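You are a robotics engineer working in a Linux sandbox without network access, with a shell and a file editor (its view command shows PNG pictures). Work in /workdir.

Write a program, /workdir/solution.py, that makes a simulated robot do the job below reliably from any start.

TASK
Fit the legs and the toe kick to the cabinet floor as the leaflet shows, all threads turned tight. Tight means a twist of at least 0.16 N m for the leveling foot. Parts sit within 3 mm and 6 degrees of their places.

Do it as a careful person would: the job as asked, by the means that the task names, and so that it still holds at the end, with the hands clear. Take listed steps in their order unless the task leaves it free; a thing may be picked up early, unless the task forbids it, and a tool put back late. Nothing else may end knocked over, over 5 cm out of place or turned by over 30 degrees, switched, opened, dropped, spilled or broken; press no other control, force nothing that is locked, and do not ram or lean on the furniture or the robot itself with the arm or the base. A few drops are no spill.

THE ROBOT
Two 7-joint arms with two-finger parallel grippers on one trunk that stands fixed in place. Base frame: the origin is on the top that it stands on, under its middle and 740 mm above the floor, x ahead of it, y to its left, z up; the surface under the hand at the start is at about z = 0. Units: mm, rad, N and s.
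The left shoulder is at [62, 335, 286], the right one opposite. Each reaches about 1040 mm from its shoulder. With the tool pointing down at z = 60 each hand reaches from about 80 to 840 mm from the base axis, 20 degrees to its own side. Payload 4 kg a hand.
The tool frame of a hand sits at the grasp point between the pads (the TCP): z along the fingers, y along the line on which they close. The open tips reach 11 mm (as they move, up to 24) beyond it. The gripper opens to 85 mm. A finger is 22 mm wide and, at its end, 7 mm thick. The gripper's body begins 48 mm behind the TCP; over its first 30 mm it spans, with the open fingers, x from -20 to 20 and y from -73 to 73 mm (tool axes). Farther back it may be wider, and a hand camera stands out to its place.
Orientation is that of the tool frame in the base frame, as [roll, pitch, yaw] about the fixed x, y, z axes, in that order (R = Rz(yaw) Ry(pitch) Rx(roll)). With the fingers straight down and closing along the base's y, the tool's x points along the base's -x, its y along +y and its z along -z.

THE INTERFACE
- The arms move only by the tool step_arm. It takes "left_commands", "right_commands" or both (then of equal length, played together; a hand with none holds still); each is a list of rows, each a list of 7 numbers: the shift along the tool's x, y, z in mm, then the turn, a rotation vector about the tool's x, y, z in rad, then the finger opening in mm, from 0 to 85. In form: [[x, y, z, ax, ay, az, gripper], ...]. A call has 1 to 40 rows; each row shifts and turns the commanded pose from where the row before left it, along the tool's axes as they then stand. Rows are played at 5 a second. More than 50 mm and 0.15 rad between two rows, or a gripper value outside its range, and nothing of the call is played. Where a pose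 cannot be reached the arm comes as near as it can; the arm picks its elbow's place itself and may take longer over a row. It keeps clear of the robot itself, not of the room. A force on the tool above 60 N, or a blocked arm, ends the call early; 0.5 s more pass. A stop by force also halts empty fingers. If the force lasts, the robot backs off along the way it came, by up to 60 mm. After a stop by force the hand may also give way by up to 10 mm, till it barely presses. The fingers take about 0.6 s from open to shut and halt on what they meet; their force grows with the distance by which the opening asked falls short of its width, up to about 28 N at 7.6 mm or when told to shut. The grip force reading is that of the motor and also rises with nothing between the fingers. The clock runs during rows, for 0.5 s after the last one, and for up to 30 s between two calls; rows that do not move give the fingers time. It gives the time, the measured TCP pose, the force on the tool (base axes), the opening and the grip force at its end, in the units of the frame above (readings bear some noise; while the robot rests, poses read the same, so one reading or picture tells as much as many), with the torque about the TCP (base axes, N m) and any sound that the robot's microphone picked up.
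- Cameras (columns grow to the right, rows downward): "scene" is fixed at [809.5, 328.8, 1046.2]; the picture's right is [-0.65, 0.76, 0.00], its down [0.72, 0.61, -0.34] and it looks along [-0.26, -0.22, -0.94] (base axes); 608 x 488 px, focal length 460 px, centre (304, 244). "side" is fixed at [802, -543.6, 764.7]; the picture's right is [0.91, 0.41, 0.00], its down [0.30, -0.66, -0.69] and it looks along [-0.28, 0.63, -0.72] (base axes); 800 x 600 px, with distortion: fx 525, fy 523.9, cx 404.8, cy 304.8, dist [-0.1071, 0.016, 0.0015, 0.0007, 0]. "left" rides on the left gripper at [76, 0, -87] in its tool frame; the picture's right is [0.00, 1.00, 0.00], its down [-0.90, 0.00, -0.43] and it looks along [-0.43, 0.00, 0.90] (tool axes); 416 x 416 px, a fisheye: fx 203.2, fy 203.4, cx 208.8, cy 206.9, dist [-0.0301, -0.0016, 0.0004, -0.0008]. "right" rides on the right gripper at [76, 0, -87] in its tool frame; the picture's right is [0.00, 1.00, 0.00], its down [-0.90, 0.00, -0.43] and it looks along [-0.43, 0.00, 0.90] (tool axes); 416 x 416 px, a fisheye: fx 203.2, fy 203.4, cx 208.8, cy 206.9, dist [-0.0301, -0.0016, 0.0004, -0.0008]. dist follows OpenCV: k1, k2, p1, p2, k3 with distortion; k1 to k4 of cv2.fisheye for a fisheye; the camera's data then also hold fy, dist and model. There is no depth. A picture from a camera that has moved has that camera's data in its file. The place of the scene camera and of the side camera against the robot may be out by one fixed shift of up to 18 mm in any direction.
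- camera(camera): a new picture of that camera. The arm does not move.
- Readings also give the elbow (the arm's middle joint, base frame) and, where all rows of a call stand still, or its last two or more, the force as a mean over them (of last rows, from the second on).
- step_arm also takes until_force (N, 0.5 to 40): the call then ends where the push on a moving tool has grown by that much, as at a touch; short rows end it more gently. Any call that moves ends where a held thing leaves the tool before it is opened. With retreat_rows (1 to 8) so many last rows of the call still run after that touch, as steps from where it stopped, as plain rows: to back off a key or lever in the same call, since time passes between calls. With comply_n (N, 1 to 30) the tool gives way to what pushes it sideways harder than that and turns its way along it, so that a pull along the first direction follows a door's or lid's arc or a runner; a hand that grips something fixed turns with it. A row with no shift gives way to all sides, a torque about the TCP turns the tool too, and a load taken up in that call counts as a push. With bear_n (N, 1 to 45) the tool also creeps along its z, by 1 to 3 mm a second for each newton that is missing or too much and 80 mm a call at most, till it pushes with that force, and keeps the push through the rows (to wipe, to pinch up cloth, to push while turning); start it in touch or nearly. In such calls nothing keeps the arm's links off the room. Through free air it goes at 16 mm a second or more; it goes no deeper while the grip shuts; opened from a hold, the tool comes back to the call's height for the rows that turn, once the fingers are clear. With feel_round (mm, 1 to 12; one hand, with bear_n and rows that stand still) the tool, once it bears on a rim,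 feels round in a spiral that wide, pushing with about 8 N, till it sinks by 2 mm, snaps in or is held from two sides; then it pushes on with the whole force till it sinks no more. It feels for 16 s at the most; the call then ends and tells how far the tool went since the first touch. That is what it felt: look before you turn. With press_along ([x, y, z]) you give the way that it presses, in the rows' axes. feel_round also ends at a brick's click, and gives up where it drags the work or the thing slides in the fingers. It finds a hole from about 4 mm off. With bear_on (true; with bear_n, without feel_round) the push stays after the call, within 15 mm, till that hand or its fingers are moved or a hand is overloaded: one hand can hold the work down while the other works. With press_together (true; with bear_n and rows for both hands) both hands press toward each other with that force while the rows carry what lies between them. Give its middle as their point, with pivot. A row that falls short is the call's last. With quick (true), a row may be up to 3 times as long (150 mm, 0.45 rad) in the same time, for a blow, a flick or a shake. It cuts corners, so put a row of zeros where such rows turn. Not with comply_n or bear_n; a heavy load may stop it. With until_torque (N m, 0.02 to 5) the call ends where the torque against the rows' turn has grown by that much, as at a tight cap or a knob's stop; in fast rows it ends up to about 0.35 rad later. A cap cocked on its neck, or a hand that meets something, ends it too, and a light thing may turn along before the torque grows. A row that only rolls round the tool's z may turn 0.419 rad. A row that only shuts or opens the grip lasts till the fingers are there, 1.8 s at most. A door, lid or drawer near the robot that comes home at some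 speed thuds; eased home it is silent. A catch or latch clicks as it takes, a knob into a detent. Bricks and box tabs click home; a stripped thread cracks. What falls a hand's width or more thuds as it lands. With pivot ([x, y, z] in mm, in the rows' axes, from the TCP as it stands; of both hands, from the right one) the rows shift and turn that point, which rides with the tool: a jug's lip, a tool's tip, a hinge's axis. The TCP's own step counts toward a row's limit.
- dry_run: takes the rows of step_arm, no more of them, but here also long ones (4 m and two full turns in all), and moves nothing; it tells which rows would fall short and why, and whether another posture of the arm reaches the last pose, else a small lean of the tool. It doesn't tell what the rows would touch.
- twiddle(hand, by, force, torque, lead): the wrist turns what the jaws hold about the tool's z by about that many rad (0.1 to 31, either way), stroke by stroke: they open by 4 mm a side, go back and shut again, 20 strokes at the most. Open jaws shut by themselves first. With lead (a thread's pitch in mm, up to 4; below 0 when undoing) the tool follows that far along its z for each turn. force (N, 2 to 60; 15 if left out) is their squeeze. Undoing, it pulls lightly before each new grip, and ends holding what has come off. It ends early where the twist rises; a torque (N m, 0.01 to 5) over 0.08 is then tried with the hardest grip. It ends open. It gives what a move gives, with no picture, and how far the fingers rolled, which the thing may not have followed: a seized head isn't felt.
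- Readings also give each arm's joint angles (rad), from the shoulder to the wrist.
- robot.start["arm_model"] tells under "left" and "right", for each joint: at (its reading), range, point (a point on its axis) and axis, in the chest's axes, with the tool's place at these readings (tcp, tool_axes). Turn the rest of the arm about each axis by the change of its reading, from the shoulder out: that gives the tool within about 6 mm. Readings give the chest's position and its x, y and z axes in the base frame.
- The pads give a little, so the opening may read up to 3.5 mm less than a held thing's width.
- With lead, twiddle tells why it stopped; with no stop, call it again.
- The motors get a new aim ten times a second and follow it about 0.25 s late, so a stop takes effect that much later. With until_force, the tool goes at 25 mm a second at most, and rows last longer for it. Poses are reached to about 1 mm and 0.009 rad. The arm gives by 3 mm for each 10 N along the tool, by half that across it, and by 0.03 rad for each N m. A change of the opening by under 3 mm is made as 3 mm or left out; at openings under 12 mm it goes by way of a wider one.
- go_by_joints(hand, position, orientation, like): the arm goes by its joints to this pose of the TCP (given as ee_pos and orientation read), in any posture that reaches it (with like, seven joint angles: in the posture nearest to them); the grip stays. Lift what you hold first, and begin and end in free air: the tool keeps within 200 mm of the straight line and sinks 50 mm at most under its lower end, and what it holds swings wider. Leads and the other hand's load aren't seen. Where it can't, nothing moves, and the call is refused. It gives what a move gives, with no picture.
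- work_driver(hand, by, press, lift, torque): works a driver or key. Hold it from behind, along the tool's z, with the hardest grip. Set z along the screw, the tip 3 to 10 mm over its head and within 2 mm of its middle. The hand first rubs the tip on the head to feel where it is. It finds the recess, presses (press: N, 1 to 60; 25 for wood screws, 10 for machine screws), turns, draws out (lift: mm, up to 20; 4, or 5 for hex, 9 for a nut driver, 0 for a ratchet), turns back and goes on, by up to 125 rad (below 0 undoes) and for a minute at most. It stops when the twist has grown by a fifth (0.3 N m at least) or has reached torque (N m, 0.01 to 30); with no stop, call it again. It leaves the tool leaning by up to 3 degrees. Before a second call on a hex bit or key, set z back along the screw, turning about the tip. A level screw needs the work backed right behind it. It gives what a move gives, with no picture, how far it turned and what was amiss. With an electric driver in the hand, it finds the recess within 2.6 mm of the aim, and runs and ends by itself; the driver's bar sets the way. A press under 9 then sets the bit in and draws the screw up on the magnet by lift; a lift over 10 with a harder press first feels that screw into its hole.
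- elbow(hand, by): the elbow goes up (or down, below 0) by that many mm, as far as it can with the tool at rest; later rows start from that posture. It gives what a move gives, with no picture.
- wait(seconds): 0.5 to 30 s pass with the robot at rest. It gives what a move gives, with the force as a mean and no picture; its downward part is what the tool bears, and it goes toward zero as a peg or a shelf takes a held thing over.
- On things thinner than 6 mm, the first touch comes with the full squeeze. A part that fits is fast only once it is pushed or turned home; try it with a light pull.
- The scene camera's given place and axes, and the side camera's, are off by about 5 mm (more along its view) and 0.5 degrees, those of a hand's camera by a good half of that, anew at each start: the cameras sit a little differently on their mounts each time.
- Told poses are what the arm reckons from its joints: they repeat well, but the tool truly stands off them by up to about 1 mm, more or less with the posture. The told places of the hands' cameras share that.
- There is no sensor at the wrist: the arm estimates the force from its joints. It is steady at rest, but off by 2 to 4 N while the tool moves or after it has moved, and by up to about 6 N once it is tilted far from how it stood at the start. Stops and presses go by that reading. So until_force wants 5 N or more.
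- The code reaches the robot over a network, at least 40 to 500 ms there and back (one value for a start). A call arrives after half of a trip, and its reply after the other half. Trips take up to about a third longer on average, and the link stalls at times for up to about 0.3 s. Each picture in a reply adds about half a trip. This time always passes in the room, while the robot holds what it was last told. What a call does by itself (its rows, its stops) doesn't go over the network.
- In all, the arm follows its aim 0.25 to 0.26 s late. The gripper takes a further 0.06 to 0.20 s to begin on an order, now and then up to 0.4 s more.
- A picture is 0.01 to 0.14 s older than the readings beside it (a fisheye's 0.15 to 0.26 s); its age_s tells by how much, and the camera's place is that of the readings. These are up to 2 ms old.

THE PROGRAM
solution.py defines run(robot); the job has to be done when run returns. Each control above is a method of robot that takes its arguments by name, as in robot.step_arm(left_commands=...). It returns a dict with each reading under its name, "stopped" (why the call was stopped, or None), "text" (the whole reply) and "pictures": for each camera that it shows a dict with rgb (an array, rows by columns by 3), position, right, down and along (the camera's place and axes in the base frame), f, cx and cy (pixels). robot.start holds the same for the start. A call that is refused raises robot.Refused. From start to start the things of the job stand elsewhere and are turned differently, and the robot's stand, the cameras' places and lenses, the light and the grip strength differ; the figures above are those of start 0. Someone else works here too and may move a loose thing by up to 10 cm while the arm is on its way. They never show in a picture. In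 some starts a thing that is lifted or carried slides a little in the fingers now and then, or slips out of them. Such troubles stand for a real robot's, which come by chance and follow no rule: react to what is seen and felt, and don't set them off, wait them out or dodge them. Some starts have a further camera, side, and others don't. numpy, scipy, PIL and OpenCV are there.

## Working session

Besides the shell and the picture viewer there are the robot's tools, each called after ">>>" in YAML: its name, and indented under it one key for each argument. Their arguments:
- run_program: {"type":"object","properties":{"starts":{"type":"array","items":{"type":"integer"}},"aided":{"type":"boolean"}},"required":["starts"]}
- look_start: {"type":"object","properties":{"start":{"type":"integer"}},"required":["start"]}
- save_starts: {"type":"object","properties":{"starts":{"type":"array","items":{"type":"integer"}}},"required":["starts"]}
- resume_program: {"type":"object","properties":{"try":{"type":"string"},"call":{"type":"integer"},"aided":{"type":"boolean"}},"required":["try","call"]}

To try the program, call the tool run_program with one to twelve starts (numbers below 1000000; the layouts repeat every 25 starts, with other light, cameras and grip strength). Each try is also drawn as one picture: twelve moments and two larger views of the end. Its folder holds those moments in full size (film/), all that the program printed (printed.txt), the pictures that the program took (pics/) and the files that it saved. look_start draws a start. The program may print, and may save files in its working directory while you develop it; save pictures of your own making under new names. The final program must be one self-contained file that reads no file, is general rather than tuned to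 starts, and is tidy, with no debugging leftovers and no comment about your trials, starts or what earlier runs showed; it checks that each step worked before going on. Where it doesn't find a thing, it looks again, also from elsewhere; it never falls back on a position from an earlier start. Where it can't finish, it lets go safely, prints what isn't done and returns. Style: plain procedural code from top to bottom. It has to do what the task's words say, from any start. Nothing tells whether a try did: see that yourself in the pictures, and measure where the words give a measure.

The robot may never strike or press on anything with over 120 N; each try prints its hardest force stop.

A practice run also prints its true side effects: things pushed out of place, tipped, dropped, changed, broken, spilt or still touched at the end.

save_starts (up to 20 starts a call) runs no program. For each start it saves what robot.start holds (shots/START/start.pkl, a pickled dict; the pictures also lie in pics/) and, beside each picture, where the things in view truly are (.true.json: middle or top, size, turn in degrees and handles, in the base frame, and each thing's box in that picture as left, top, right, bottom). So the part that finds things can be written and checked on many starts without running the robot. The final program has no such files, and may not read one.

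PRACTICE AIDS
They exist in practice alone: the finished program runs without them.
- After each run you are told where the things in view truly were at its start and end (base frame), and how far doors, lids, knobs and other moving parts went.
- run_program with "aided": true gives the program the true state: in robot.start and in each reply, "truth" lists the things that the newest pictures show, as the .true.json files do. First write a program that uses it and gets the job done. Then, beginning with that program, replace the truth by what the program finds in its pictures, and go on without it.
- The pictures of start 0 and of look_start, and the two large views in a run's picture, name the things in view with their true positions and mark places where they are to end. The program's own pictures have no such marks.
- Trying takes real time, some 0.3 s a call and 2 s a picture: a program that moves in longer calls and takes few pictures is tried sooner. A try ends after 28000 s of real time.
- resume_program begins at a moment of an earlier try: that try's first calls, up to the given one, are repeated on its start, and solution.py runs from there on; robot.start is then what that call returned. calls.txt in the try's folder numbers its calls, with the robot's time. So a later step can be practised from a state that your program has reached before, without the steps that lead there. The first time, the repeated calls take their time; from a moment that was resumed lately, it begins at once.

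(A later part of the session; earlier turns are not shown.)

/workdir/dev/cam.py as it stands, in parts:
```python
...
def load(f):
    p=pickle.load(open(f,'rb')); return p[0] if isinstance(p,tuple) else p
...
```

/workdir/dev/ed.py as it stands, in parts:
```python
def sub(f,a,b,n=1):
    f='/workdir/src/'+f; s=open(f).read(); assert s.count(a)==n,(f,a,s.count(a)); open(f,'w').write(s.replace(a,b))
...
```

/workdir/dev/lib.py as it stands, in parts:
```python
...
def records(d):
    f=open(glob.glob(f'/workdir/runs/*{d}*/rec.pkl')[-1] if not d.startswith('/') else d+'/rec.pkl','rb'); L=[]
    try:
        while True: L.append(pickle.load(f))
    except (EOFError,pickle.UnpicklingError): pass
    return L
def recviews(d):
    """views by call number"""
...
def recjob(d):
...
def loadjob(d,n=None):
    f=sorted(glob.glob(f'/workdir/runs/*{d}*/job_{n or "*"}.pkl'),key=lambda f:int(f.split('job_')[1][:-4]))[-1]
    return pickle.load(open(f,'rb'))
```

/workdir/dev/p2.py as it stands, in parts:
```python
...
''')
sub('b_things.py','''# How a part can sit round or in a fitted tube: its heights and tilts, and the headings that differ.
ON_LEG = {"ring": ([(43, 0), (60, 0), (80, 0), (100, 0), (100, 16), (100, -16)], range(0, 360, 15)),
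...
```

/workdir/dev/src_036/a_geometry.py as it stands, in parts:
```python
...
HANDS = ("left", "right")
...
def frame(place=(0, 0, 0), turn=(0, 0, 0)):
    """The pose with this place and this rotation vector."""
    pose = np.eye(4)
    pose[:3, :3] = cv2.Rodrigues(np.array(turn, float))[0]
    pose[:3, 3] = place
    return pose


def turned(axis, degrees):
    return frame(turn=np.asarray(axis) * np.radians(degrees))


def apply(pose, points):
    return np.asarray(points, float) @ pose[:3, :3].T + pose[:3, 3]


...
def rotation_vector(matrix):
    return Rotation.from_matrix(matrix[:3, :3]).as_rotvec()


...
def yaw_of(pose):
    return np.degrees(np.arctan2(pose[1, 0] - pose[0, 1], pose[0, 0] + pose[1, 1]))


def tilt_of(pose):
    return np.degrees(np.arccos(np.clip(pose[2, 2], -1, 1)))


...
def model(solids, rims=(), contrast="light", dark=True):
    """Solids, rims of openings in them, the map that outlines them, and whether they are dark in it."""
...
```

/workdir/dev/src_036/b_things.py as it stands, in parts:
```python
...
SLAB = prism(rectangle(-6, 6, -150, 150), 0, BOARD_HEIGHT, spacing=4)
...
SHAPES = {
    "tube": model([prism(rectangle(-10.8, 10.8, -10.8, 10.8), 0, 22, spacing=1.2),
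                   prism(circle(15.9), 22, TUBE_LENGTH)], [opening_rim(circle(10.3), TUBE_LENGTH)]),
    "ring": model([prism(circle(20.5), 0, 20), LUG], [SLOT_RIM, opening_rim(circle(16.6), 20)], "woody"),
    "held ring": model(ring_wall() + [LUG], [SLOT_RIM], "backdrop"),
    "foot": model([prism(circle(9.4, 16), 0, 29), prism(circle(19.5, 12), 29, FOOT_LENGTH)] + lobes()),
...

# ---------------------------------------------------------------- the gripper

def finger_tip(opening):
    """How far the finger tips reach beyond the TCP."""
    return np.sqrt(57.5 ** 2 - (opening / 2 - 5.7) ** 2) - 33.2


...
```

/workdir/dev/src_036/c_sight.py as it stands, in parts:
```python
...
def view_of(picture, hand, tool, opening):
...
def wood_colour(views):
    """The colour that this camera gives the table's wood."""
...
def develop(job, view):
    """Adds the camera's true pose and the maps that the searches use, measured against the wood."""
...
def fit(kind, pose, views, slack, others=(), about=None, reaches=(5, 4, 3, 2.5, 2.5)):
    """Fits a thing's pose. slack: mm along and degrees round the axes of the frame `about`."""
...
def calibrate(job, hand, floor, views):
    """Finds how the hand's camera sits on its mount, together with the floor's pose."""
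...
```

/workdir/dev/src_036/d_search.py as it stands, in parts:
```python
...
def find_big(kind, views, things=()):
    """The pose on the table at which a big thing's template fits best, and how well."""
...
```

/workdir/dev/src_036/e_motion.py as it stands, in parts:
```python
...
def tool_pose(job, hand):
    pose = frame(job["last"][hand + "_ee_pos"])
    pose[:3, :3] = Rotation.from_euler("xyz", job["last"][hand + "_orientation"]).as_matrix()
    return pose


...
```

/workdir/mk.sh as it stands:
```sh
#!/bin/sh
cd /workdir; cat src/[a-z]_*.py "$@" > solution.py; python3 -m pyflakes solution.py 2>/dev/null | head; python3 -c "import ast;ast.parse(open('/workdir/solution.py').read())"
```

View /workdir/v.png

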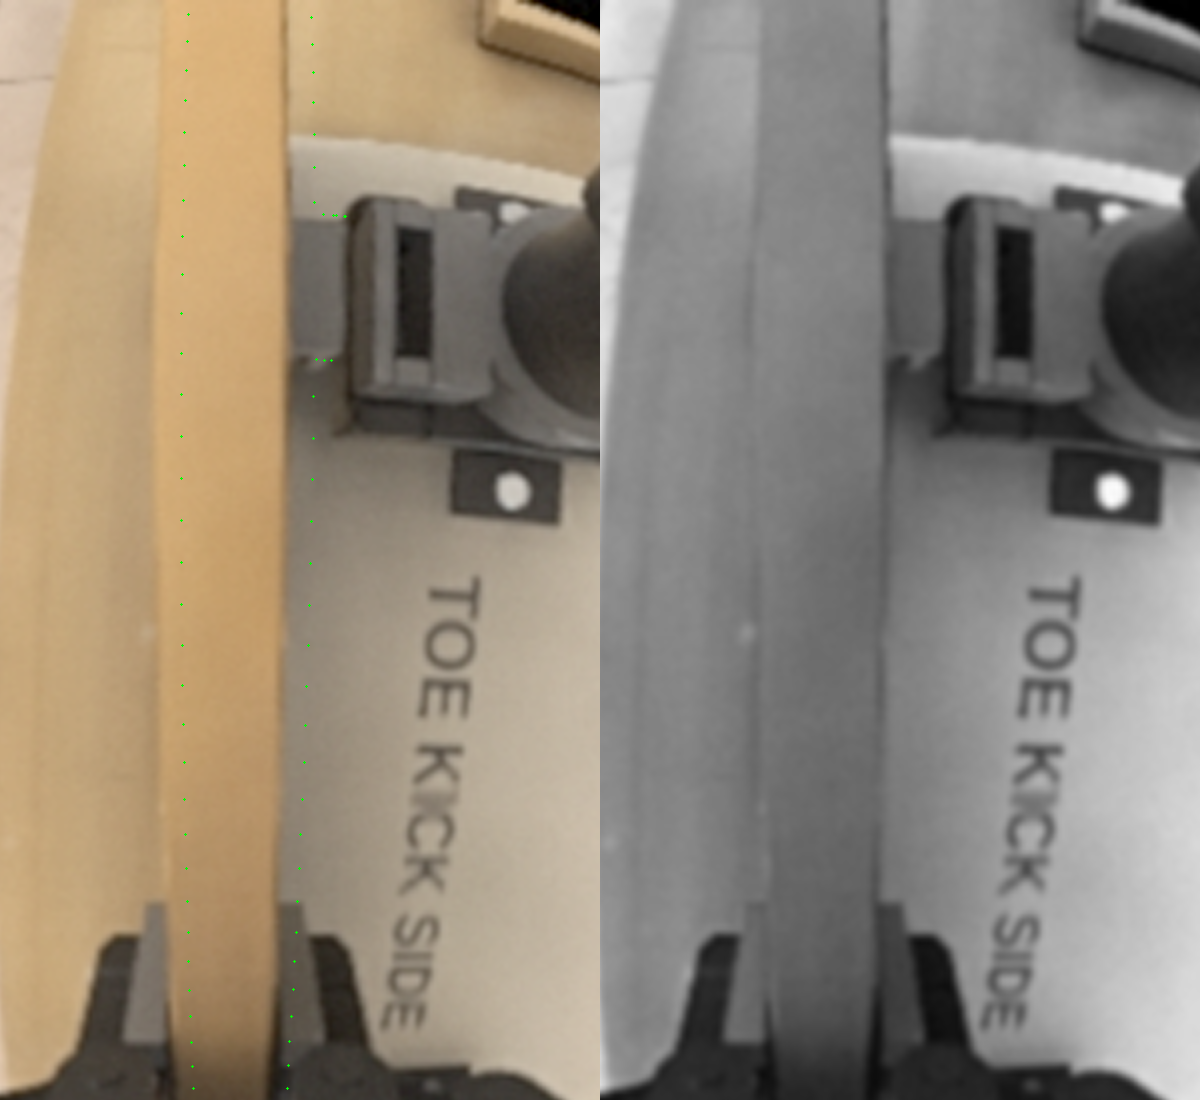

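```bash
cd /workdir/dev; cat > t37.py <<'E'
from lib import *
L=records('/workdir/runs/038_start156')
V=recviews('/workdir/runs/038_start156')
for n in sorted(V):
    if n>340:
        v=V[n]; D=inverse(v['tool'])@v['told']; print(n,v['hand'],D[:3,3],np.degrees(rotation_vector(D)), v['tool'][:3,3], round(180-tilt_of(v['tool']),2))
for n in (377,378,379,380,381): 
    name,k,r=L[n]; print(n,name,{a:b for a,b in r.items() if a.startswith('left') and 'joint' not in a}); 
print(L[380][2]['text'])
job=loadjob('038_start156',373); print(job['mounts'], job['dev'][0]['held'])
E
python3 t37.py
```

```text
341 left [ 77.76  -1.31 -86.77] [-20.06 -20.01  88.34] [527.6 125.3 201.6] 0.64
344 left [ 78.06   0.08 -87.18] [-20.   -20.05  88.31] [528.  125.3 198.9] 0.06
354 left [ 75.44  -1.15 -86.67] [-20.02 -19.97  88.4 ] [527.9 128.2 188.9] 0.88
356 left [ 75.69   1.54 -87.5 ] [-19.88 -19.88  88.32] [330.9 478.4 197.2] 14.9
358 left [ 77.19  -1.59 -86.96] [-20.01 -19.99  88.25] [330.3 209.8 197.2] 15.07
361 left [ 77.32  -0.85 -87.3 ] [-19.97 -20.02  88.36] [553.5  97.4 172. ] 15.07
365 left [ 77.47  -0.79 -87.25] [-19.96 -20.1   88.38] [568.8 -80.7 174.4] 0.34
369 left [ 77.03  -1.22 -87.06] [-20.01 -20.06  88.36] [342.  343.7 165.5] 0.15
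376 left [ 77.34  -1.37 -87.07] [-20.1  -19.95  88.39] [578.1  55.7 225.3] 0.17
380 left [ 77.12  -1.46 -87.36] [-19.98 -19.9   88.3 ] [591.9  26.4  89.2] 0.24
391 left [ 77.63  -1.02 -86.81] [-20.05 -19.96  88.34] [581.8  23.3 147.1] 0.61
394 left [ 77.53  -1.19 -86.83] [-20.06 -20.03  88.38] [549.4 156.5 181.3] 15.07
377 step_arm {'left_ee_pos': [592.2, 24.9, 225.2], 'left_orientation': [-3.138, 0.005, -1.477], 'left_force': [0.8, -1.8, -3.0], 'left_ft_torque': [0.31, 0.12, 0.03], 'left_grip_width': 12.0, 'left_finger_force': 30.9, 'left_elbow': [324.9, 185.1, 578.8]}
378 step_arm {'left_ee_pos': [592.1, 26.3, 121.0], 'left_orientation': [3.138, 0.0, -1.468], 'left_force': [2.2, -0.9, -3.5], 'left_ft_torque': [0.15, 0.46, -0.1], 'left_grip_width': 12.0, 'left_finger_force': 31.0, 'left_elbow': [345.7, 177.0, 553.9]}
379 step_arm {'left_ee_pos': [591.9, 26.4, 89.2], 'left_orientation': [3.138, 0.002, -1.468], 'left_force': [-0.4, -0.5, -1.6], 'left_ft_torque': [0.14, -0.04, -0.13], 'left_grip_width': 12.0, 'left_finger_force': 31.4, 'left_elbow': [355.0, 173.0, 541.9]}
380 camera {}
381 step_arm {'left_ee_pos': [592.4, 26.4, 110.9], 'left_orientation': [3.138, -0.002, -1.468], 'left_force': [1.0, -1.4, -2.2], 'left_ft_torque': [0.25, 0.14, -0.05], 'left_grip_width': 12.0, 'left_finger_force': 31.5, 'left_elbow': [349.0, 177.0, 550.1]}
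taken
{'left': array([[ 1.  ,  0.  ,  0.01, -0.09],
       [-0.  ,  1.  , -0.  ,  1.47],
       [-0.01,  0.  ,  1.  , -1.94],
       [ 0.  ,  0.  ,  0.  ,  1.  ]]), 'right': array([[ 1.  , -0.01,  0.  ,  1.25],
       [ 0.01,  1.  ,  0.  ,  0.48],
       [-0.  , -0.  ,  1.  , -4.95],
       [ 0.  ,  0.  ,  0.  ,  1.  ]])} [[-0.   -1.   -0.    0.15]
 [-1.    0.    0.   -0.  ]
 [-0.    0.   -1.   72.91]
 [ 0.    0.    0.    1.  ]]
```

```bash
cd /workdir/dev; cat > t38.py <<'E'
from lib import *
for d in ['038_start156','038_start150']+['033_start%d'%s for s in range(134,146)]:
    try: V=recviews('/workdir/runs/'+d)
    except Exception as e: print(d,e); continue
    for h in HANDS:
        vs=[v for v in V.values() if v['hand']==h]
        A=np.vstack([np.hstack([v['tool'][:3,:3],np.eye(3)]) for v in vs]); b=np.concatenate([(v['told']-v['tool'])[:3,3] for v in vs])
        x=np.linalg.lstsq(A,b,rcond=None)[0]; r=(b-A@x).reshape(-1,3)
        own=np.array([(inverse(v['tool'])@v['told'])[:3,3] for v in vs])
        print(d,h,len(vs),'tool-frame',x[:3],'base',x[3:],'res',r.std(0),'| own std',own.std(0))
E
python3 t38.py
```

```text
038_start156 left 62 tool-frame [ 76.38   0.03 -86.24] base [ 1.39 -0.76  0.7 ] res [0.22 0.29 0.26] | own std [0.94 1.16 0.31]
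038_start156 right 35 tool-frame [ 76.41   0.06 -86.28] base [-0.92  0.2  -1.62] res [0.22 0.25 0.25] | own std [0.57 0.71 0.24]
038_start150 left 60 tool-frame [ 76.35  -0.   -86.18] base [0.78 0.93 0.63] res [0.2  0.25 0.26] | own std [0.84 0.76 0.28]
038_start150 right 37 tool-frame [ 76.33   0.02 -86.4 ] base [-0.24 -0.6  -1.23] res [0.22 0.21 0.23] | own std [0.51 0.37 0.24]
033_start134 left 62 tool-frame [ 76.35   0.   -86.45] base [-1.51 -0.38  0.45] res [0.14 0.2  0.18] | own std [0.89 1.11 0.22]
033_start134 right 42 tool-frame [ 76.37  -0.03 -86.06] base [ 0.74  0.46 -1.31] res [0.18 0.17 0.21] | own std [0.53 0.66 0.23]
033_start135 left 60 tool-frame [ 76.32  -0.   -87.23] base [-0.83  0.8  -0.45] res [0.2  0.2  0.19] | own std [0.75 0.78 0.2 ]
033_start135 right 37 tool-frame [ 76.33  -0.03 -86.23] base [ 0.57 -0.31 -0.94] res [0.21 0.21 0.19] | own std [0.39 0.53 0.22]
033_start136 left 62 tool-frame [ 76.29  -0.02 -86.92] base [ 0.87  0.92 -0.03] res [0.16 0.17 0.18] | own std [0.84 0.87 0.23]
033_start136 right 42 tool-frame [ 76.42  -0.   -86.15] base [-0.25 -0.68 -1.02] res [0.21 0.18 0.16] | own std [0.55 0.43 0.19]
033_start137 left 62 tool-frame [ 76.38   0.01 -86.4 ] base [ 0.31 -1.13  0.38] res [0.23 0.27 0.27] | own std [0.86 0.75 0.29]
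033_start137 right 35 tool-frame [ 76.38  -0.03 -86.68] base [-0.41  0.55 -1.52] res [0.22 0.3  0.26] | own std [0.49 0.54 0.25]
033_start138 left 182 tool-frame [ 76.33  -0.03 -86.64] base [1.21 1.05 0.23] res [0.18 0.24 0.25] | own std [1.05 1.15 0.34]
033_start138 right 134 tool-frame [ 76.36  -0.02 -86.52] base [-0.46 -0.78 -1.78] res [0.22 0.22 0.3 ] | own std [0.9  0.61 0.35]
033_start139 left 69 tool-frame [ 76.34  -0.04 -86.62] base [-0.91  0.7   0.14] res [0.16 0.15 0.23] | own std [0.69 0.79 0.29]
033_start139 right 36 tool-frame [ 76.33  -0.01 -86.51] base [ 0.62 -0.25 -1.25] res [0.17 0.19 0.21] | own std [0.45 0.52 0.21]
033_start140 left 60 tool-frame [ 76.39   0.01 -86.29] base [-0.47 -0.91  0.54] res [0.18 0.18 0.17] | own std [0.76 0.6  0.2 ]
033_start140 right 37 tool-frame [ 76.35  -0.02 -86.97] base [ 0.09  0.56 -1.65] res [0.17 0.17 0.17] | own std [0.54 0.3  0.17]
033_start141 left 60 tool-frame [ 76.36  -0.04 -86.24] base [0.31 1.44 0.58] res [0.2  0.22 0.23] | own std [1.14 0.8  0.26]
033_start141 right 37 tool-frame [ 76.34  -0.01 -86.18] base [ 0.11 -0.91 -1.41] res [0.16 0.19 0.22] | own std [0.7  0.48 0.24]
033_start142 left 60 tool-frame [ 76.37  -0.02 -86.49] base [1.56 0.13 0.43] res [0.16 0.21 0.22] | own std [0.87 1.16 0.26]
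033_start142 right 37 tool-frame [ 76.34  -0.06 -86.54] base [-0.79 -0.42 -1.88] res [0.18 0.22 0.16] | own std [0.58 0.58 0.17]
033_start143 left 60 tool-frame [ 76.33  -0.01 -86.3 ] base [ 1.39 -0.59  0.51] res [0.21 0.26 0.23] | own std [0.83 1.15 0.3 ]
033_start143 right 37 tool-frame [ 76.32  -0.01 -86.71] base [-0.85  0.07 -1.92] res [0.22 0.23 0.29] | own std [0.46 0.68 0.3 ]
033_start144 left 64 tool-frame [ 76.33   0.08 -86.74] base [-0.31 -1.13  0.13] res [0.21 0.26 0.27] | own std [0.88 0.7  0.37]
033_start144 right 48 tool-frame [ 76.35   0.01 -86.43] base [-0.01  0.61 -1.26] res [0.22 0.29 0.25] | own std [0.53 0.43 0.26]
033_start145 left 60 tool-frame [ 76.3   -0.06 -86.99] base [-0.45  1.59 -0.12] res [0.18 0.18 0.22] | own std [1.26 0.93 0.28]
033_start145 right 48 tool-frame [ 76.35  -0.02 -86.36] base [ 0.52 -0.74 -1.71] res [0.17 0.19 0.17] | own std [0.74 0.6  0.24]
```

```bash
cd /workdir/dev; cat > t39.py <<'E'
from lib import *
def calibrated(V,mode):
    L=[dict(v) for v in V.values()]
    for v in L:
        if mode>=1: v['told']=v['told'].copy(); v['told'][:3,3]=apply(v['tool'],(76,0,-87))
    sv=L[:20]
    job={'mounts':{h:np.eye(4) for h in HANDS},'wood':{h:wood_colour([v for v in sv if v['hand']==h]) for h in HANDS}}
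    for v in L[:30]: develop(job,v)
    F,q=find_big('floor',sv); out={}
    for h in HANDS: out[h]=calibrate(job,h,F,[v for v in L[:30] if v['hand']==h])
    return job,L,out
for d in ['038_start156','038_start150']+['033_start%d'%s for s in range(134,146)]:
    V=recviews('/workdir/runs/'+d)
    for mode in (0,1):
        job,L,out=calibrated(V,mode)
        s=''
        for v in [v for v in L if 10<v['opening']<14 and v['tool'][2,3]<110][:1]:
            develop(job,v); T=v['tool']
            P=frame((*T[:2,3],18))@turned(Z,np.degrees(np.arctan2(T[1,1],T[0,1])))
            P=T@np.array([[0,-1,0,0],[-1,0,0,0],[0,0,-1,T[2,3]-18],[0,0,0,1.]])
            pose,m=max((fit('slab',P@frame((g,0,0)),[v],(3,0.01,0.5,0.05,0.1,0.3),(),P@frame((0,0,70))) for g in (0,)),key=lambda r:r[1]) if 0 else (None,0)
            SHAPES['sl']=model([SLAB],contrast='blue',dark=False)
            pose,m=max((fit('sl',P@frame((g,0,0)),[v],(3,0.01,0.5,0.05,0.1,0.5),(),P@frame((0,0,70))) for g in (0,-2,2)),key=lambda r:r[1])
            s=' board off %.2f yaw %.2f m%.2f'%(apply(inverse(P)@pose,(0,0,70))[0],yaw_of(inverse(P)@pose),m)
        print(d,mode,'match %.3f %.3f'%(out['left'][1],out['right'][1]),'L-R',(out['left'][0]-out['right'][0])[:2,3],'mounts',job['mounts']['left'][:3,3],job['mounts']['right'][:3,3],s,flush=True)
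E
python3 t39.py
```

```text
038_start156 0 match 0.781 0.835 L-R [ 2.64 -0.88] mounts [-0.06  1.49 -1.95] [ 1.27  0.5  -4.96]  board off 1.52 yaw 0.33 m0.52
038_start156 1 match 0.781 0.845 L-R [ 0.32 -0.36] mounts [ 0.64  1.64 -1.97] [ 1.33 -0.7  -2.9 ]  board off -0.53 yaw 0.29 m0.57
038_start150 0 match 0.792 0.861 L-R [0.79 1.31] mounts [-0.87  3.63 -3.39] [ 3.04  3.37 -0.25]  board off 1.68 yaw -0.23 m0.70
038_start150 1 match 0.816 0.861 L-R [-0.2  -0.17] mounts [-0.88  3.59 -3.39] [3.28 2.57 1.3 ]  board off 0.66 yaw -0.24 m0.74
033_start134 0 match 0.845 0.857 L-R [-1.82 -0.35] mounts [-3.57 -1.17 -4.68] [-0.45  2.37 -2.07]  board off -0.89 yaw -0.16 m0.64
033_start134 1 match 0.858 0.851 L-R [0.38 0.48] mounts [-3.37 -1.27 -4.76] [-0.29  1.11 -0.21]  board off -0.63 yaw 0.20 m0.65
033_start135 0 match 0.828 0.831 L-R [-1.14  1.12] mounts [ 0.13 -0.06  2.92] [ 2.32  3.71 -0.23]  board off -0.99 yaw 0.29 m0.62
033_start135 1 match 0.840 0.825 L-R [-0.01  0.  ] mounts [ 0.32 -0.46  2.9 ] [2.66 2.41 0.91]  board off -0.06 yaw 0.15 m0.68
033_start136 0 match 0.861 0.799 L-R [ 0.35 -0.27] mounts [ 0.88  1.84 -2.88] [-0.94  3.5  -5.12]  board off 0.68 yaw 0.19 m0.73
033_start136 1 match 0.861 0.798 L-R [-0.89 -1.93] mounts [ 0.72  1.54 -2.89] [-1.    2.32 -3.6 ]  board off -0.37 yaw 0.25 m0.73
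033_start137 0 match 0.867 0.819 L-R [-0.12 -2.25] mounts [ 1.88  0.32 -1.49] [-0.49  3.95 -1.67]  board off -0.17 yaw 0.16 m0.65
033_start137 1 match 0.859 0.824 L-R [-0.77 -0.96] mounts [ 1.77  0.11 -1.56] [-0.48  2.67 -0.17]  board off -0.47 yaw 0.18 m0.73
033_start138 0 match 0.750 0.847 L-R [2.71 2.46] mounts [ 0.07  2.21 -4.53] [ 0.43  3.69 -0.88]  board off 1.22 yaw 0.08 m0.70
033_start138 1 match 0.765 0.857 L-R [1.01 0.43] mounts [ 0.48  2.01 -4.45] [-0.21  2.41  0.96]  board off -0.07 yaw -0.11 m0.75
033_start139 0 match 0.884 0.845 L-R [-2.93  0.07] mounts [-0.88 -0.47  5.49] [-0.87 -1.05 -4.45]  board off -1.29 yaw 0.20 m0.67
033_start139 1 match 0.881 0.845 L-R [-1.32 -0.97] mounts [-0.61 -0.84  5.45] [-0.8  -1.74 -3.01]  board off -0.72 yaw 0.25 m0.78
033_start140 0 match 0.729 0.705 L-R [ 0.01 -1.97] mounts [-0.84  0.36 -2.23] [ 3.7  -0.59 -4.4 ]  board off -0.26 yaw 0.18 m0.73
033_start140 1 match 0.725 0.712 L-R [ 0.34 -0.42] mounts [-0.79  0.07 -2.17] [ 3.43 -1.49 -2.95]  board off 0.08 yaw 0.28 m0.73
033_start141 0 match 0.852 0.846 L-R [0.98 3.15] mounts [-0.68 -1.15 -6.69] [ 1.8   2.36 -7.62]  board off 0.80 yaw 0.07 m0.72
033_start141 1 match 0.843 0.840 L-R [0.77 0.73] mounts [-0.52 -1.73 -6.83] [ 1.51  1.19 -5.65]  board off -0.28 yaw 0.13 m0.75
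033_start142 0 match 0.877 0.858 L-R [1.28 1.01] mounts [-2.66 -1.77 -2.75] [-1.59 -1.05  0.47]  board off 1.79 yaw -0.18 m0.63
033_start142 1 match 0.871 0.858 L-R [-1.09  0.44] mounts [-2.6  -1.99 -2.92] [-1.59 -2.11  2.47]  board off 0.04 yaw -0.27 m0.65
033_start143 0 match 0.846 0.839 L-R [ 1.53 -1.19] mounts [ 0.01  1.65 -2.93] [-3.62 -1.37 -4.41]  board off 0.97 yaw 0.23 m0.76
033_start143 1 match 0.814 0.832 L-R [-0.73 -0.84] mounts [-0.12  1.64 -2.89] [-3.57 -2.72 -2.76]  board off -0.15 yaw 0.06 m0.80
033_start144 0 match 0.828 0.848 L-R [-0.32 -2.28] mounts [0.02 2.58 4.4 ] [-2.89  4.22 -1.45]  board off -0.55 yaw 0.26 m0.72
033_start144 1 match 0.825 0.854 L-R [ 0.23 -0.65] mounts [0.52 2.35 4.21] [-2.37  3.66  0.16]  board off -0.53 yaw 0.03 m0.51
033_start145 0 match 0.857 0.888 L-R [-1.11  2.3 ] mounts [-1.65 -0.02 -3.71] [ 1.77  3.9  -6.13]  board off -0.47 yaw 0.15 m0.71
033_start145 1 match 0.843 0.894 L-R [-0.07 -0.2 ] mounts [-1.78 -0.4  -3.84] [ 1.39  2.61 -4.13]  board off -0.15 yaw 0.07 m0.67
```

```bash
cd /workdir/dev; cat > t40.py <<'E'
from lib import *
SHAPES['sl']=model([SLAB],contrast='blue',dark=False)
def calibrated(V,mode,start):
    L=[dict(v) for v in V.values()]
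    M0={h:inverse(tool_pose({'last':start},h))@view_of(start['pictures'][h],h,None,85)['told'] for h in HANDS}
    for v in L:
        h=v['hand']
        if mode==1: v['told']=v['told'].copy(); v['told'][:3,3]=apply(v['tool'],M0[h][:3,3])
        if mode==2: v['told']=v['tool']@M0[h]
    sv=L[:20]
    job={'mounts':{h:np.eye(4) for h in HANDS},'wood':{h:wood_colour([v for v in sv if v['hand']==h]) for h in HANDS}}
    for v in L[:30]: develop(job,v)
    F,q=find_big('floor',sv); out={}
    for h in HANDS: out[h]=calibrate(job,h,F,[v for v in L[:30] if v['hand']==h])
    return job,L,out
for d in ['038_start156','038_start150']+['033_start%d'%s for s in range(134,146)]:
    V=recviews('/workdir/runs/'+d); start=records('/workdir/runs/'+d)[0]
    for h in HANDS:
        ns=[n for n,v in V.items() if v['hand']==h]; vs=[V[n] for n in ns]
        A=np.vstack([np.hstack([v['tool'][:3,:3],np.eye(3)]) for v in vs]); b=np.concatenate([(v['told']-v['tool'])[:3,3] for v in vs])
        x=np.linalg.lstsq(A,b,rcond=None)[0]; r=np.linalg.norm((b-A@x).reshape(-1,3),axis=1)
        R=Rotation.from_matrix([(inverse(v['tool'])@v['told'])[:3,:3] for v in vs]); a=np.degrees((R.mean().inv()*R).magnitude())
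        print('  ',h,'max res %.2f at %d'%(r.max(),ns[r.argmax()]),'angle rms %.3f max %.2f'%(np.sqrt((a**2).mean()),a.max()),end='')
    print()
    for mode in (1,2):
        job,L,out=calibrated(V,mode,start)
        s=''
        for v in [v for v in L if 10<v['opening']<14 and v['tool'][2,3]<110][:1]:
            develop(job,v); T=v['tool']
            P=T@np.array([[0,-1,0,0],[-1,0,0,0],[0,0,-1,T[2,3]-18],[0,0,0,1.]])
            pose,m=max((fit('sl',P@frame((g,0,0)),[v],(3,0.01,0.5,0.05,0.1,0.5),(),P@frame((0,0,70))) for g in (0,-2,2)),key=lambda r:r[1])
            s=' board off %.2f yaw %.2f m%.2f'%(apply(inverse(P)@pose,(0,0,70))[0],yaw_of(inverse(P)@pose),m)
        print(d,mode,'match %.3f %.3f'%(out['left'][1],out['right'][1]),'L-R',(out['left'][0]-out['right'][0])[:2,3],s,flush=True)
E
python3 t40.py
cat > t41.py <<'E'
from lib import *
for f in sorted(glob.glob('/workdir/shots/*/start.pkl')):
    s=pickle.load(open(f,'rb'))
    print(f.split('/')[-2],[ (inverse(tool_pose({'last':s},h))@view_of(s['pictures'][h],h,None,85)['told'])[:3,3].round(1).tolist() if h in s['pictures'] else None for h in HANDS],end='; ')
E
python3 t41.py
```

```text
   left max res 1.66 at 58 angle rms 0.091 max 0.20   right max res 0.66 at 43 angle rms 0.090 max 0.15
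038_start156 1 match 0.778 0.850 L-R [ 0.28 -0.38]  board off -0.48 yaw 0.29 m0.60
038_start156 2 match 0.772 0.839 L-R [ 0.35 -0.18]  board off -0.55 yaw 0.27 m0.60
   left max res 1.21 at 218 angle rms 0.096 max 0.23   right max res 0.70 at 45 angle rms 0.111 max 0.38
038_start150 1 match 0.812 0.855 L-R [-0.21 -0.18]  board off 0.69 yaw -0.25 m0.72
038_start150 2 match 0.809 0.860 L-R [-0.35 -0.2 ]  board off 1.10 yaw -0.25 m0.74
   left max res 0.62 at 356 angle rms 0.097 max 0.30   right max res 0.73 at 31 angle rms 0.088 max 0.16
033_start134 1 match 0.858 0.843 L-R [0.38 0.47]  board off -0.63 yaw 0.22 m0.61
033_start134 2 match 0.854 0.848 L-R [0.42 0.45]  board off -1.02 yaw 0.34 m0.65
   left max res 0.72 at 358 angle rms 0.076 max 0.17   right max res 0.64 at 47 angle rms 0.079 max 0.12
033_start135 1 match 0.844 0.825 L-R [0.01 0.  ]  board off -0.07 yaw 0.16 m0.66
033_start135 2 match 0.834 0.829 L-R [0.19 0.14]  board off 0.12 yaw 0.12 m0.63
   left max res 0.88 at 166 angle rms 0.063 max 0.11   right max res 0.77 at 27 angle rms 0.064 max 0.11
033_start136 1 match 0.862 0.794 L-R [-0.89 -1.93]  board off -0.03 yaw 0.10 m0.64
033_start136 2 match 0.865 0.780 L-R [-0.75 -1.9 ]  board off -0.08 yaw 0.15 m0.70
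   left max res 1.08 at 362 angle rms 0.117 max 0.38   right max res 1.04 at 120 angle rms 0.114 max 0.36
033_start137 1 match 0.857 0.818 L-R [-0.75 -0.96]  board off -0.44 yaw 0.15 m0.71
033_start137 2 match 0.868 0.822 L-R [-0.74 -0.81]  board off -0.63 yaw 0.22 m0.64
   left max res 1.51 at 197 angle rms 0.093 max 0.18   right max res 1.51 at 566 angle rms 0.100 max 0.24
033_start138 1 match 0.770 0.848 L-R [1.   0.41]  board off -0.04 yaw -0.12 m0.71
033_start138 2 match 0.771 0.841 L-R [0.93 0.5 ]  board off 0.05 yaw -0.07 m0.73
   left max res 0.85 at 243 angle rms 0.098 max 0.20   right max res 0.55 at 39 angle rms 0.098 max 0.17
033_start139 1 match 0.881 0.838 L-R [-1.31 -0.97]  board off -0.72 yaw 0.22 m0.71
033_start139 2 match 0.884 0.841 L-R [-1.31 -1.  ]  board off -0.63 yaw 0.22 m0.76
   left max res 0.65 at 18 angle rms 0.116 max 0.20   right max res 0.63 at 148 angle rms 0.116 max 0.21
033_start140 1 match 0.719 0.700 L-R [ 0.35 -0.42]  board off 0.08 yaw 0.27 m0.63
033_start140 2 match 0.733 0.703 L-R [ 0.41 -0.5 ]  board off 0.20 yaw 0.13 m0.60
   left max res 0.68 at 262 angle rms 0.095 max 0.43   right max res 0.75 at 147 angle rms 0.084 max 0.16
033_start141 1 match 0.844 0.839 L-R [0.78 0.72]  board off -0.28 yaw 0.11 m0.73
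033_start141 2 match 0.855 0.839 L-R [0.73 0.98]  board off -0.19 yaw 0.06 m0.76
   left max res 0.68 at 372 angle rms 0.086 max 0.15   right max res 0.66 at 279 angle rms 0.092 max 0.15
033_start142 1 match 0.873 0.860 L-R [-1.1   0.45]  board off -0.05 yaw 0.18 m0.59
033_start142 2 match 0.878 0.867 L-R [-1.22  0.48]  board off -0.17 yaw -0.19 m0.70
   left max res 0.91 at 56 angle rms 0.117 max 0.50   right max res 0.85 at 43 angle rms 0.109 max 0.27
033_start143 1 match 0.819 0.836 L-R [-0.75 -0.83]  board off -0.25 yaw 0.20 m0.71
033_start143 2 match 0.815 0.821 L-R [-0.75 -0.71]  board off -0.26 yaw 0.06 m0.73
   left max res 1.03 at 58 angle rms 0.098 max 0.19   right max res 0.95 at 73 angle rms 0.105 max 0.21
033_start144 1 match 0.819 0.848 L-R [ 0.25 -0.67]  board off -0.63 yaw 0.06 m0.48
033_start144 2 match 0.811 0.855 L-R [ 0.31 -0.61]  board off -0.38 yaw 0.26 m0.48
   left max res 0.66 at 312 angle rms 0.166 max 0.31   right max res 0.58 at 39 angle rms 0.160 max 0.28
033_start145 1 match 0.851 0.894 L-R [-0.08 -0.19]  board off -0.22 yaw 0.09 m0.71
033_start145 2 match 0.861 0.889 L-R [-0.13 -0.09]  board off 0.00 yaw -0.01 m0.61
0 [[75.3, -0.5, -86.8], [76.9, -0.2, -84.9]]; 1 [[74.6, 0.2, -86.9], [77.1, -0.4, -84.8]]; 10 [[75.1, -0.3, -86.5], [77.3, 0.1, -84.9]]; 11 [[76.6, -1.4, -86.8], [76.1, 0.6, -84.9]]; 12 [[77.0, -1.1, -86.9], [75.8, 0.8, -84.8]]; 13 [[76.9, -0.8, -86.9], [76.7, 1.1, -84.9]]; 14 [[76.2, -1.4, -86.7], [76.7, 0.9, -85.1]]; 15 [[77.1, -1.1, -86.9], [76.3, 0.6, -85.0]]; 16 [[76.8, -1.1, -87.0], [76.2, 0.8, -85.1]]; 17 [[76.9, 1.0, -86.9], [75.7, -0.5, -85.5]]; 18 [[77.6, 0.7, -86.7], [75.3, -0.3, -85.0]]; 19 [[75.0, -0.0, -86.8], [77.6, -0.4, -84.7]]; 2 [[76.3, -1.6, -86.9], [76.7, 0.8, -84.9]]; 20 [[76.3, -1.4, -87.1], [76.3, 0.6, -85.3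]]; 21 [[74.4, 0.6, -86.8], [77.3, -0.3, -84.6]]; 22 [[75.3, 0.3, -86.6], [76.7, -0.6, -85.0]]; 23 [[77.2, -1.3, -86.9], [76.1, 1.1, -85.0]]; 24 [[75.2, -1.3, -86.8], [77.3, 0.6, -84.3]]; 3 [[77.8, 0.7, -87.0], [75.1, -0.3, -84.7]]; 4 [[73.7, 0.5, -83.9], [77.2, -0.5, -85.1]]; 5 [[76.9, -1.3, -86.8], [76.2, 0.8, -85.3]]; 6 [[77.5, -0.3, -86.7], [75.5, 0.5, -84.9]]; 7 [[75.1, -1.1, -86.7], [77.0, 0.0, -84.6]]; 8 [[75.2, 0.5, -86.9], [76.9, -0.3, -85.4]]; 9 [[77.4, -0.2, -86.6], [75.6, 0.5, -84.9]]; 
```

```bash
cd /workdir/dev; cat ed.py; python3 - <<'E'
from ed import *
sub('/workdir/src/b_things.py' if 0 else 'b_things.py','''# ---------------------------------------------------------------- the gripper

''','''# ---------------------------------------------------------------- the gripper

CAMERA_PLACE = np.array([76, 0, -87])       # in the tool frame


''') if 0 else None
E
grep -n "76, 0, -87\|told" ../src/*.py
```

```text
def sub(f,a,b,n=1):
    f='/workdir/src/'+f; s=open(f).read(); assert s.count(a)==n,(f,a,s.count(a)); open(f,'w').write(s.replace(a,b))
def between(f,a,b,new):
    f='/workdir/src/'+f; s=open(f).read(); assert s.count(a)==1,(f,a,s.count(a)); i=s.index(a); j=s.index(b,i+1) if b else len(s); open(f,'w').write(s[:i]+new+s[j:])
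../src/c_sight.py:36:    told = frame(picture["position"])
../src/c_sight.py:38:    told[:3, :3] = Rotation.from_matrix(axes).as_matrix()
../src/c_sight.py:39:    return {"hand": hand, "told": told, "camera": told, "tool": tool, "opening": opening,
../src/c_sight.py:68:    view["camera"] = view["told"] @ job["mounts"][view["hand"]]
../src/e_motion.py:25:    told = start["arm_model"][hand]
../src/e_motion.py:28:    tool = frame(told["tcp"])
../src/e_motion.py:29:    tool[:3, :3] = Rotation.from_matrix(np.array(told["tool_axes"]).T).as_matrix()
../src/e_motion.py:30:    points = apply(chest, told["point"])
../src/e_motion.py:31:    return {"at": np.array(told["at"]), "range": np.array(told["range"]), "tool": chest @ tool,
../src/e_motion.py:32:            "points": points, "axes": unit(np.array(told["axis"]) @ chest[:3, :3].T),
../src/f_plans.py:96:    eyes = poses[:, :3, :3] @ np.array([76, 0, -87]) + poses[:, :3, 3]
```

```bash
cd /workdir/dev; python3 - <<'E'
from ed import *
sub('b_things.py','''# ---------------------------------------------------------------- the gripper

''','''# ---------------------------------------------------------------- the gripper

CAMERA_PLACE = np.array([76, 0, -87])       # in the tool frame


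''')
sub('c_sight.py','''    told = frame(picture["position"])
''','''    """A picture with its camera, whose place is reckoned from the tool so that the two agree."""
    told = frame(apply(tool, CAMERA_PLACE))
''')
sub('f_plans.py','np.array([76, 0, -87])','CAMERA_PLACE')
E
cat > t42.py <<'E'
from lib import *
def tilt(v,P,things):
    pads=v['tool']@frame((0,0,10))
    R=[fit('board',pads@turned(Y,tip)@inverse(pads)@P,[v],(0.3,0.7,1,0.3,4,0.3),things,pads) for tip in (0,4,-4,8,-8)]
    return ' '.join('%.1f/%.2f'%(np.degrees(np.arcsin(p[2,1])),m) for p,m in R)
for d in ['038_start156','038_start150']+['033_start%d'%s for s in range(134,146)]:
    job,V=recjob('/workdir/runs/'+d)
    fs=sorted(glob.glob(f'/workdir/runs/{d}/job_*.pkl'),key=lambda f:int(f.split('job_')[1][:-4])); J=pickle.load(open(fs[-1],'rb'))
    things=[t for t in J['things'] if t['kind']!='board']
    for v in [v for v in V.values() if 10<v['opening']<14 and v['tool'][2,3]<110][:1]:
        T=v['tool']; P=T@np.array([[0,-1,0,0],[-1,0,0,0],[0,0,-1,T[2,3]-18],[0,0,0,1.]])
        if (P[:3,0]@J['floor']['pose'][:3,0])<0: P=P@turned(Z,180)
        print(d,v['hand'],'lean %.0f'%(180-tilt_of(T)),tilt(v,P,things),flush=True)
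    if d=='038_start156':
        R=pickle.load(open('/workdir/runs/039_start156/state.pkl','rb')); J['last']=R[0]
        v=develop(job,view_of(R[1]['pictures']['left'],'left',tool_pose(J,'left'),12)); print('  jam',tilt(v,v['tool']@J['dev'][0]['held'],things))
E
python3 t42.py
```

```text
038_start156 left lean 0 0.1/0.53 -1.5/0.48 2.4/0.51 -5.8/0.24 6.5/0.18
  jam 2.5/0.78 2.5/0.75 4.8/0.80 -7.9/0.22 5.7/0.83
038_start150 left lean 0 -0.2/0.66 -0.5/0.57 1.6/0.49 -5.8/0.27 4.4/0.42
033_start134 left lean 0 0.1/0.58 -2.1/0.52 3.8/0.42 -3.8/0.52 5.7/0.47
033_start135 left lean 0 -0.7/0.73 -0.8/0.74 3.4/0.37 -5.9/0.28 6.5/0.29
033_start136 left lean 0 -0.0/0.75 -0.2/0.69 0.5/0.55 -2.0/0.47 6.8/0.39
033_start137 left lean 0 1.6/0.67 -1.2/0.52 1.8/0.70 -8.1/0.18 5.0/0.41bash:  5323 Killed                     python3 t42.py
```

```bash
cd /workdir; ./mk.sh dev/wrap.py; diff -r src dev/src_036; df -h /workdir | tail -1
```

```text
diff -r src/b_things.py dev/src_036/b_things.py
81,83d80
< CAMERA_PLACE = np.array([76, 0, -87])       # in the tool frame
< 
< 
diff -r src/c_sight.py dev/src_036/c_sight.py
36,37c36
<     """A picture with its camera, whose place is reckoned from the tool so that the two agree."""
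<     told = frame(apply(tool, CAMERA_PLACE))
---
>     told = frame(picture["position"])
diff -r src/f_plans.py dev/src_036/f_plans.py
96c96
<     eyes = poses[:, :3, :3] @ CAMERA_PLACE + poses[:, :3, 3]
---
>     eyes = poses[:, :3, :3] @ np.array([76, 0, -87]) + poses[:, :3, 3]
/dev/vda        252G  5.1G   77G   7% /
```

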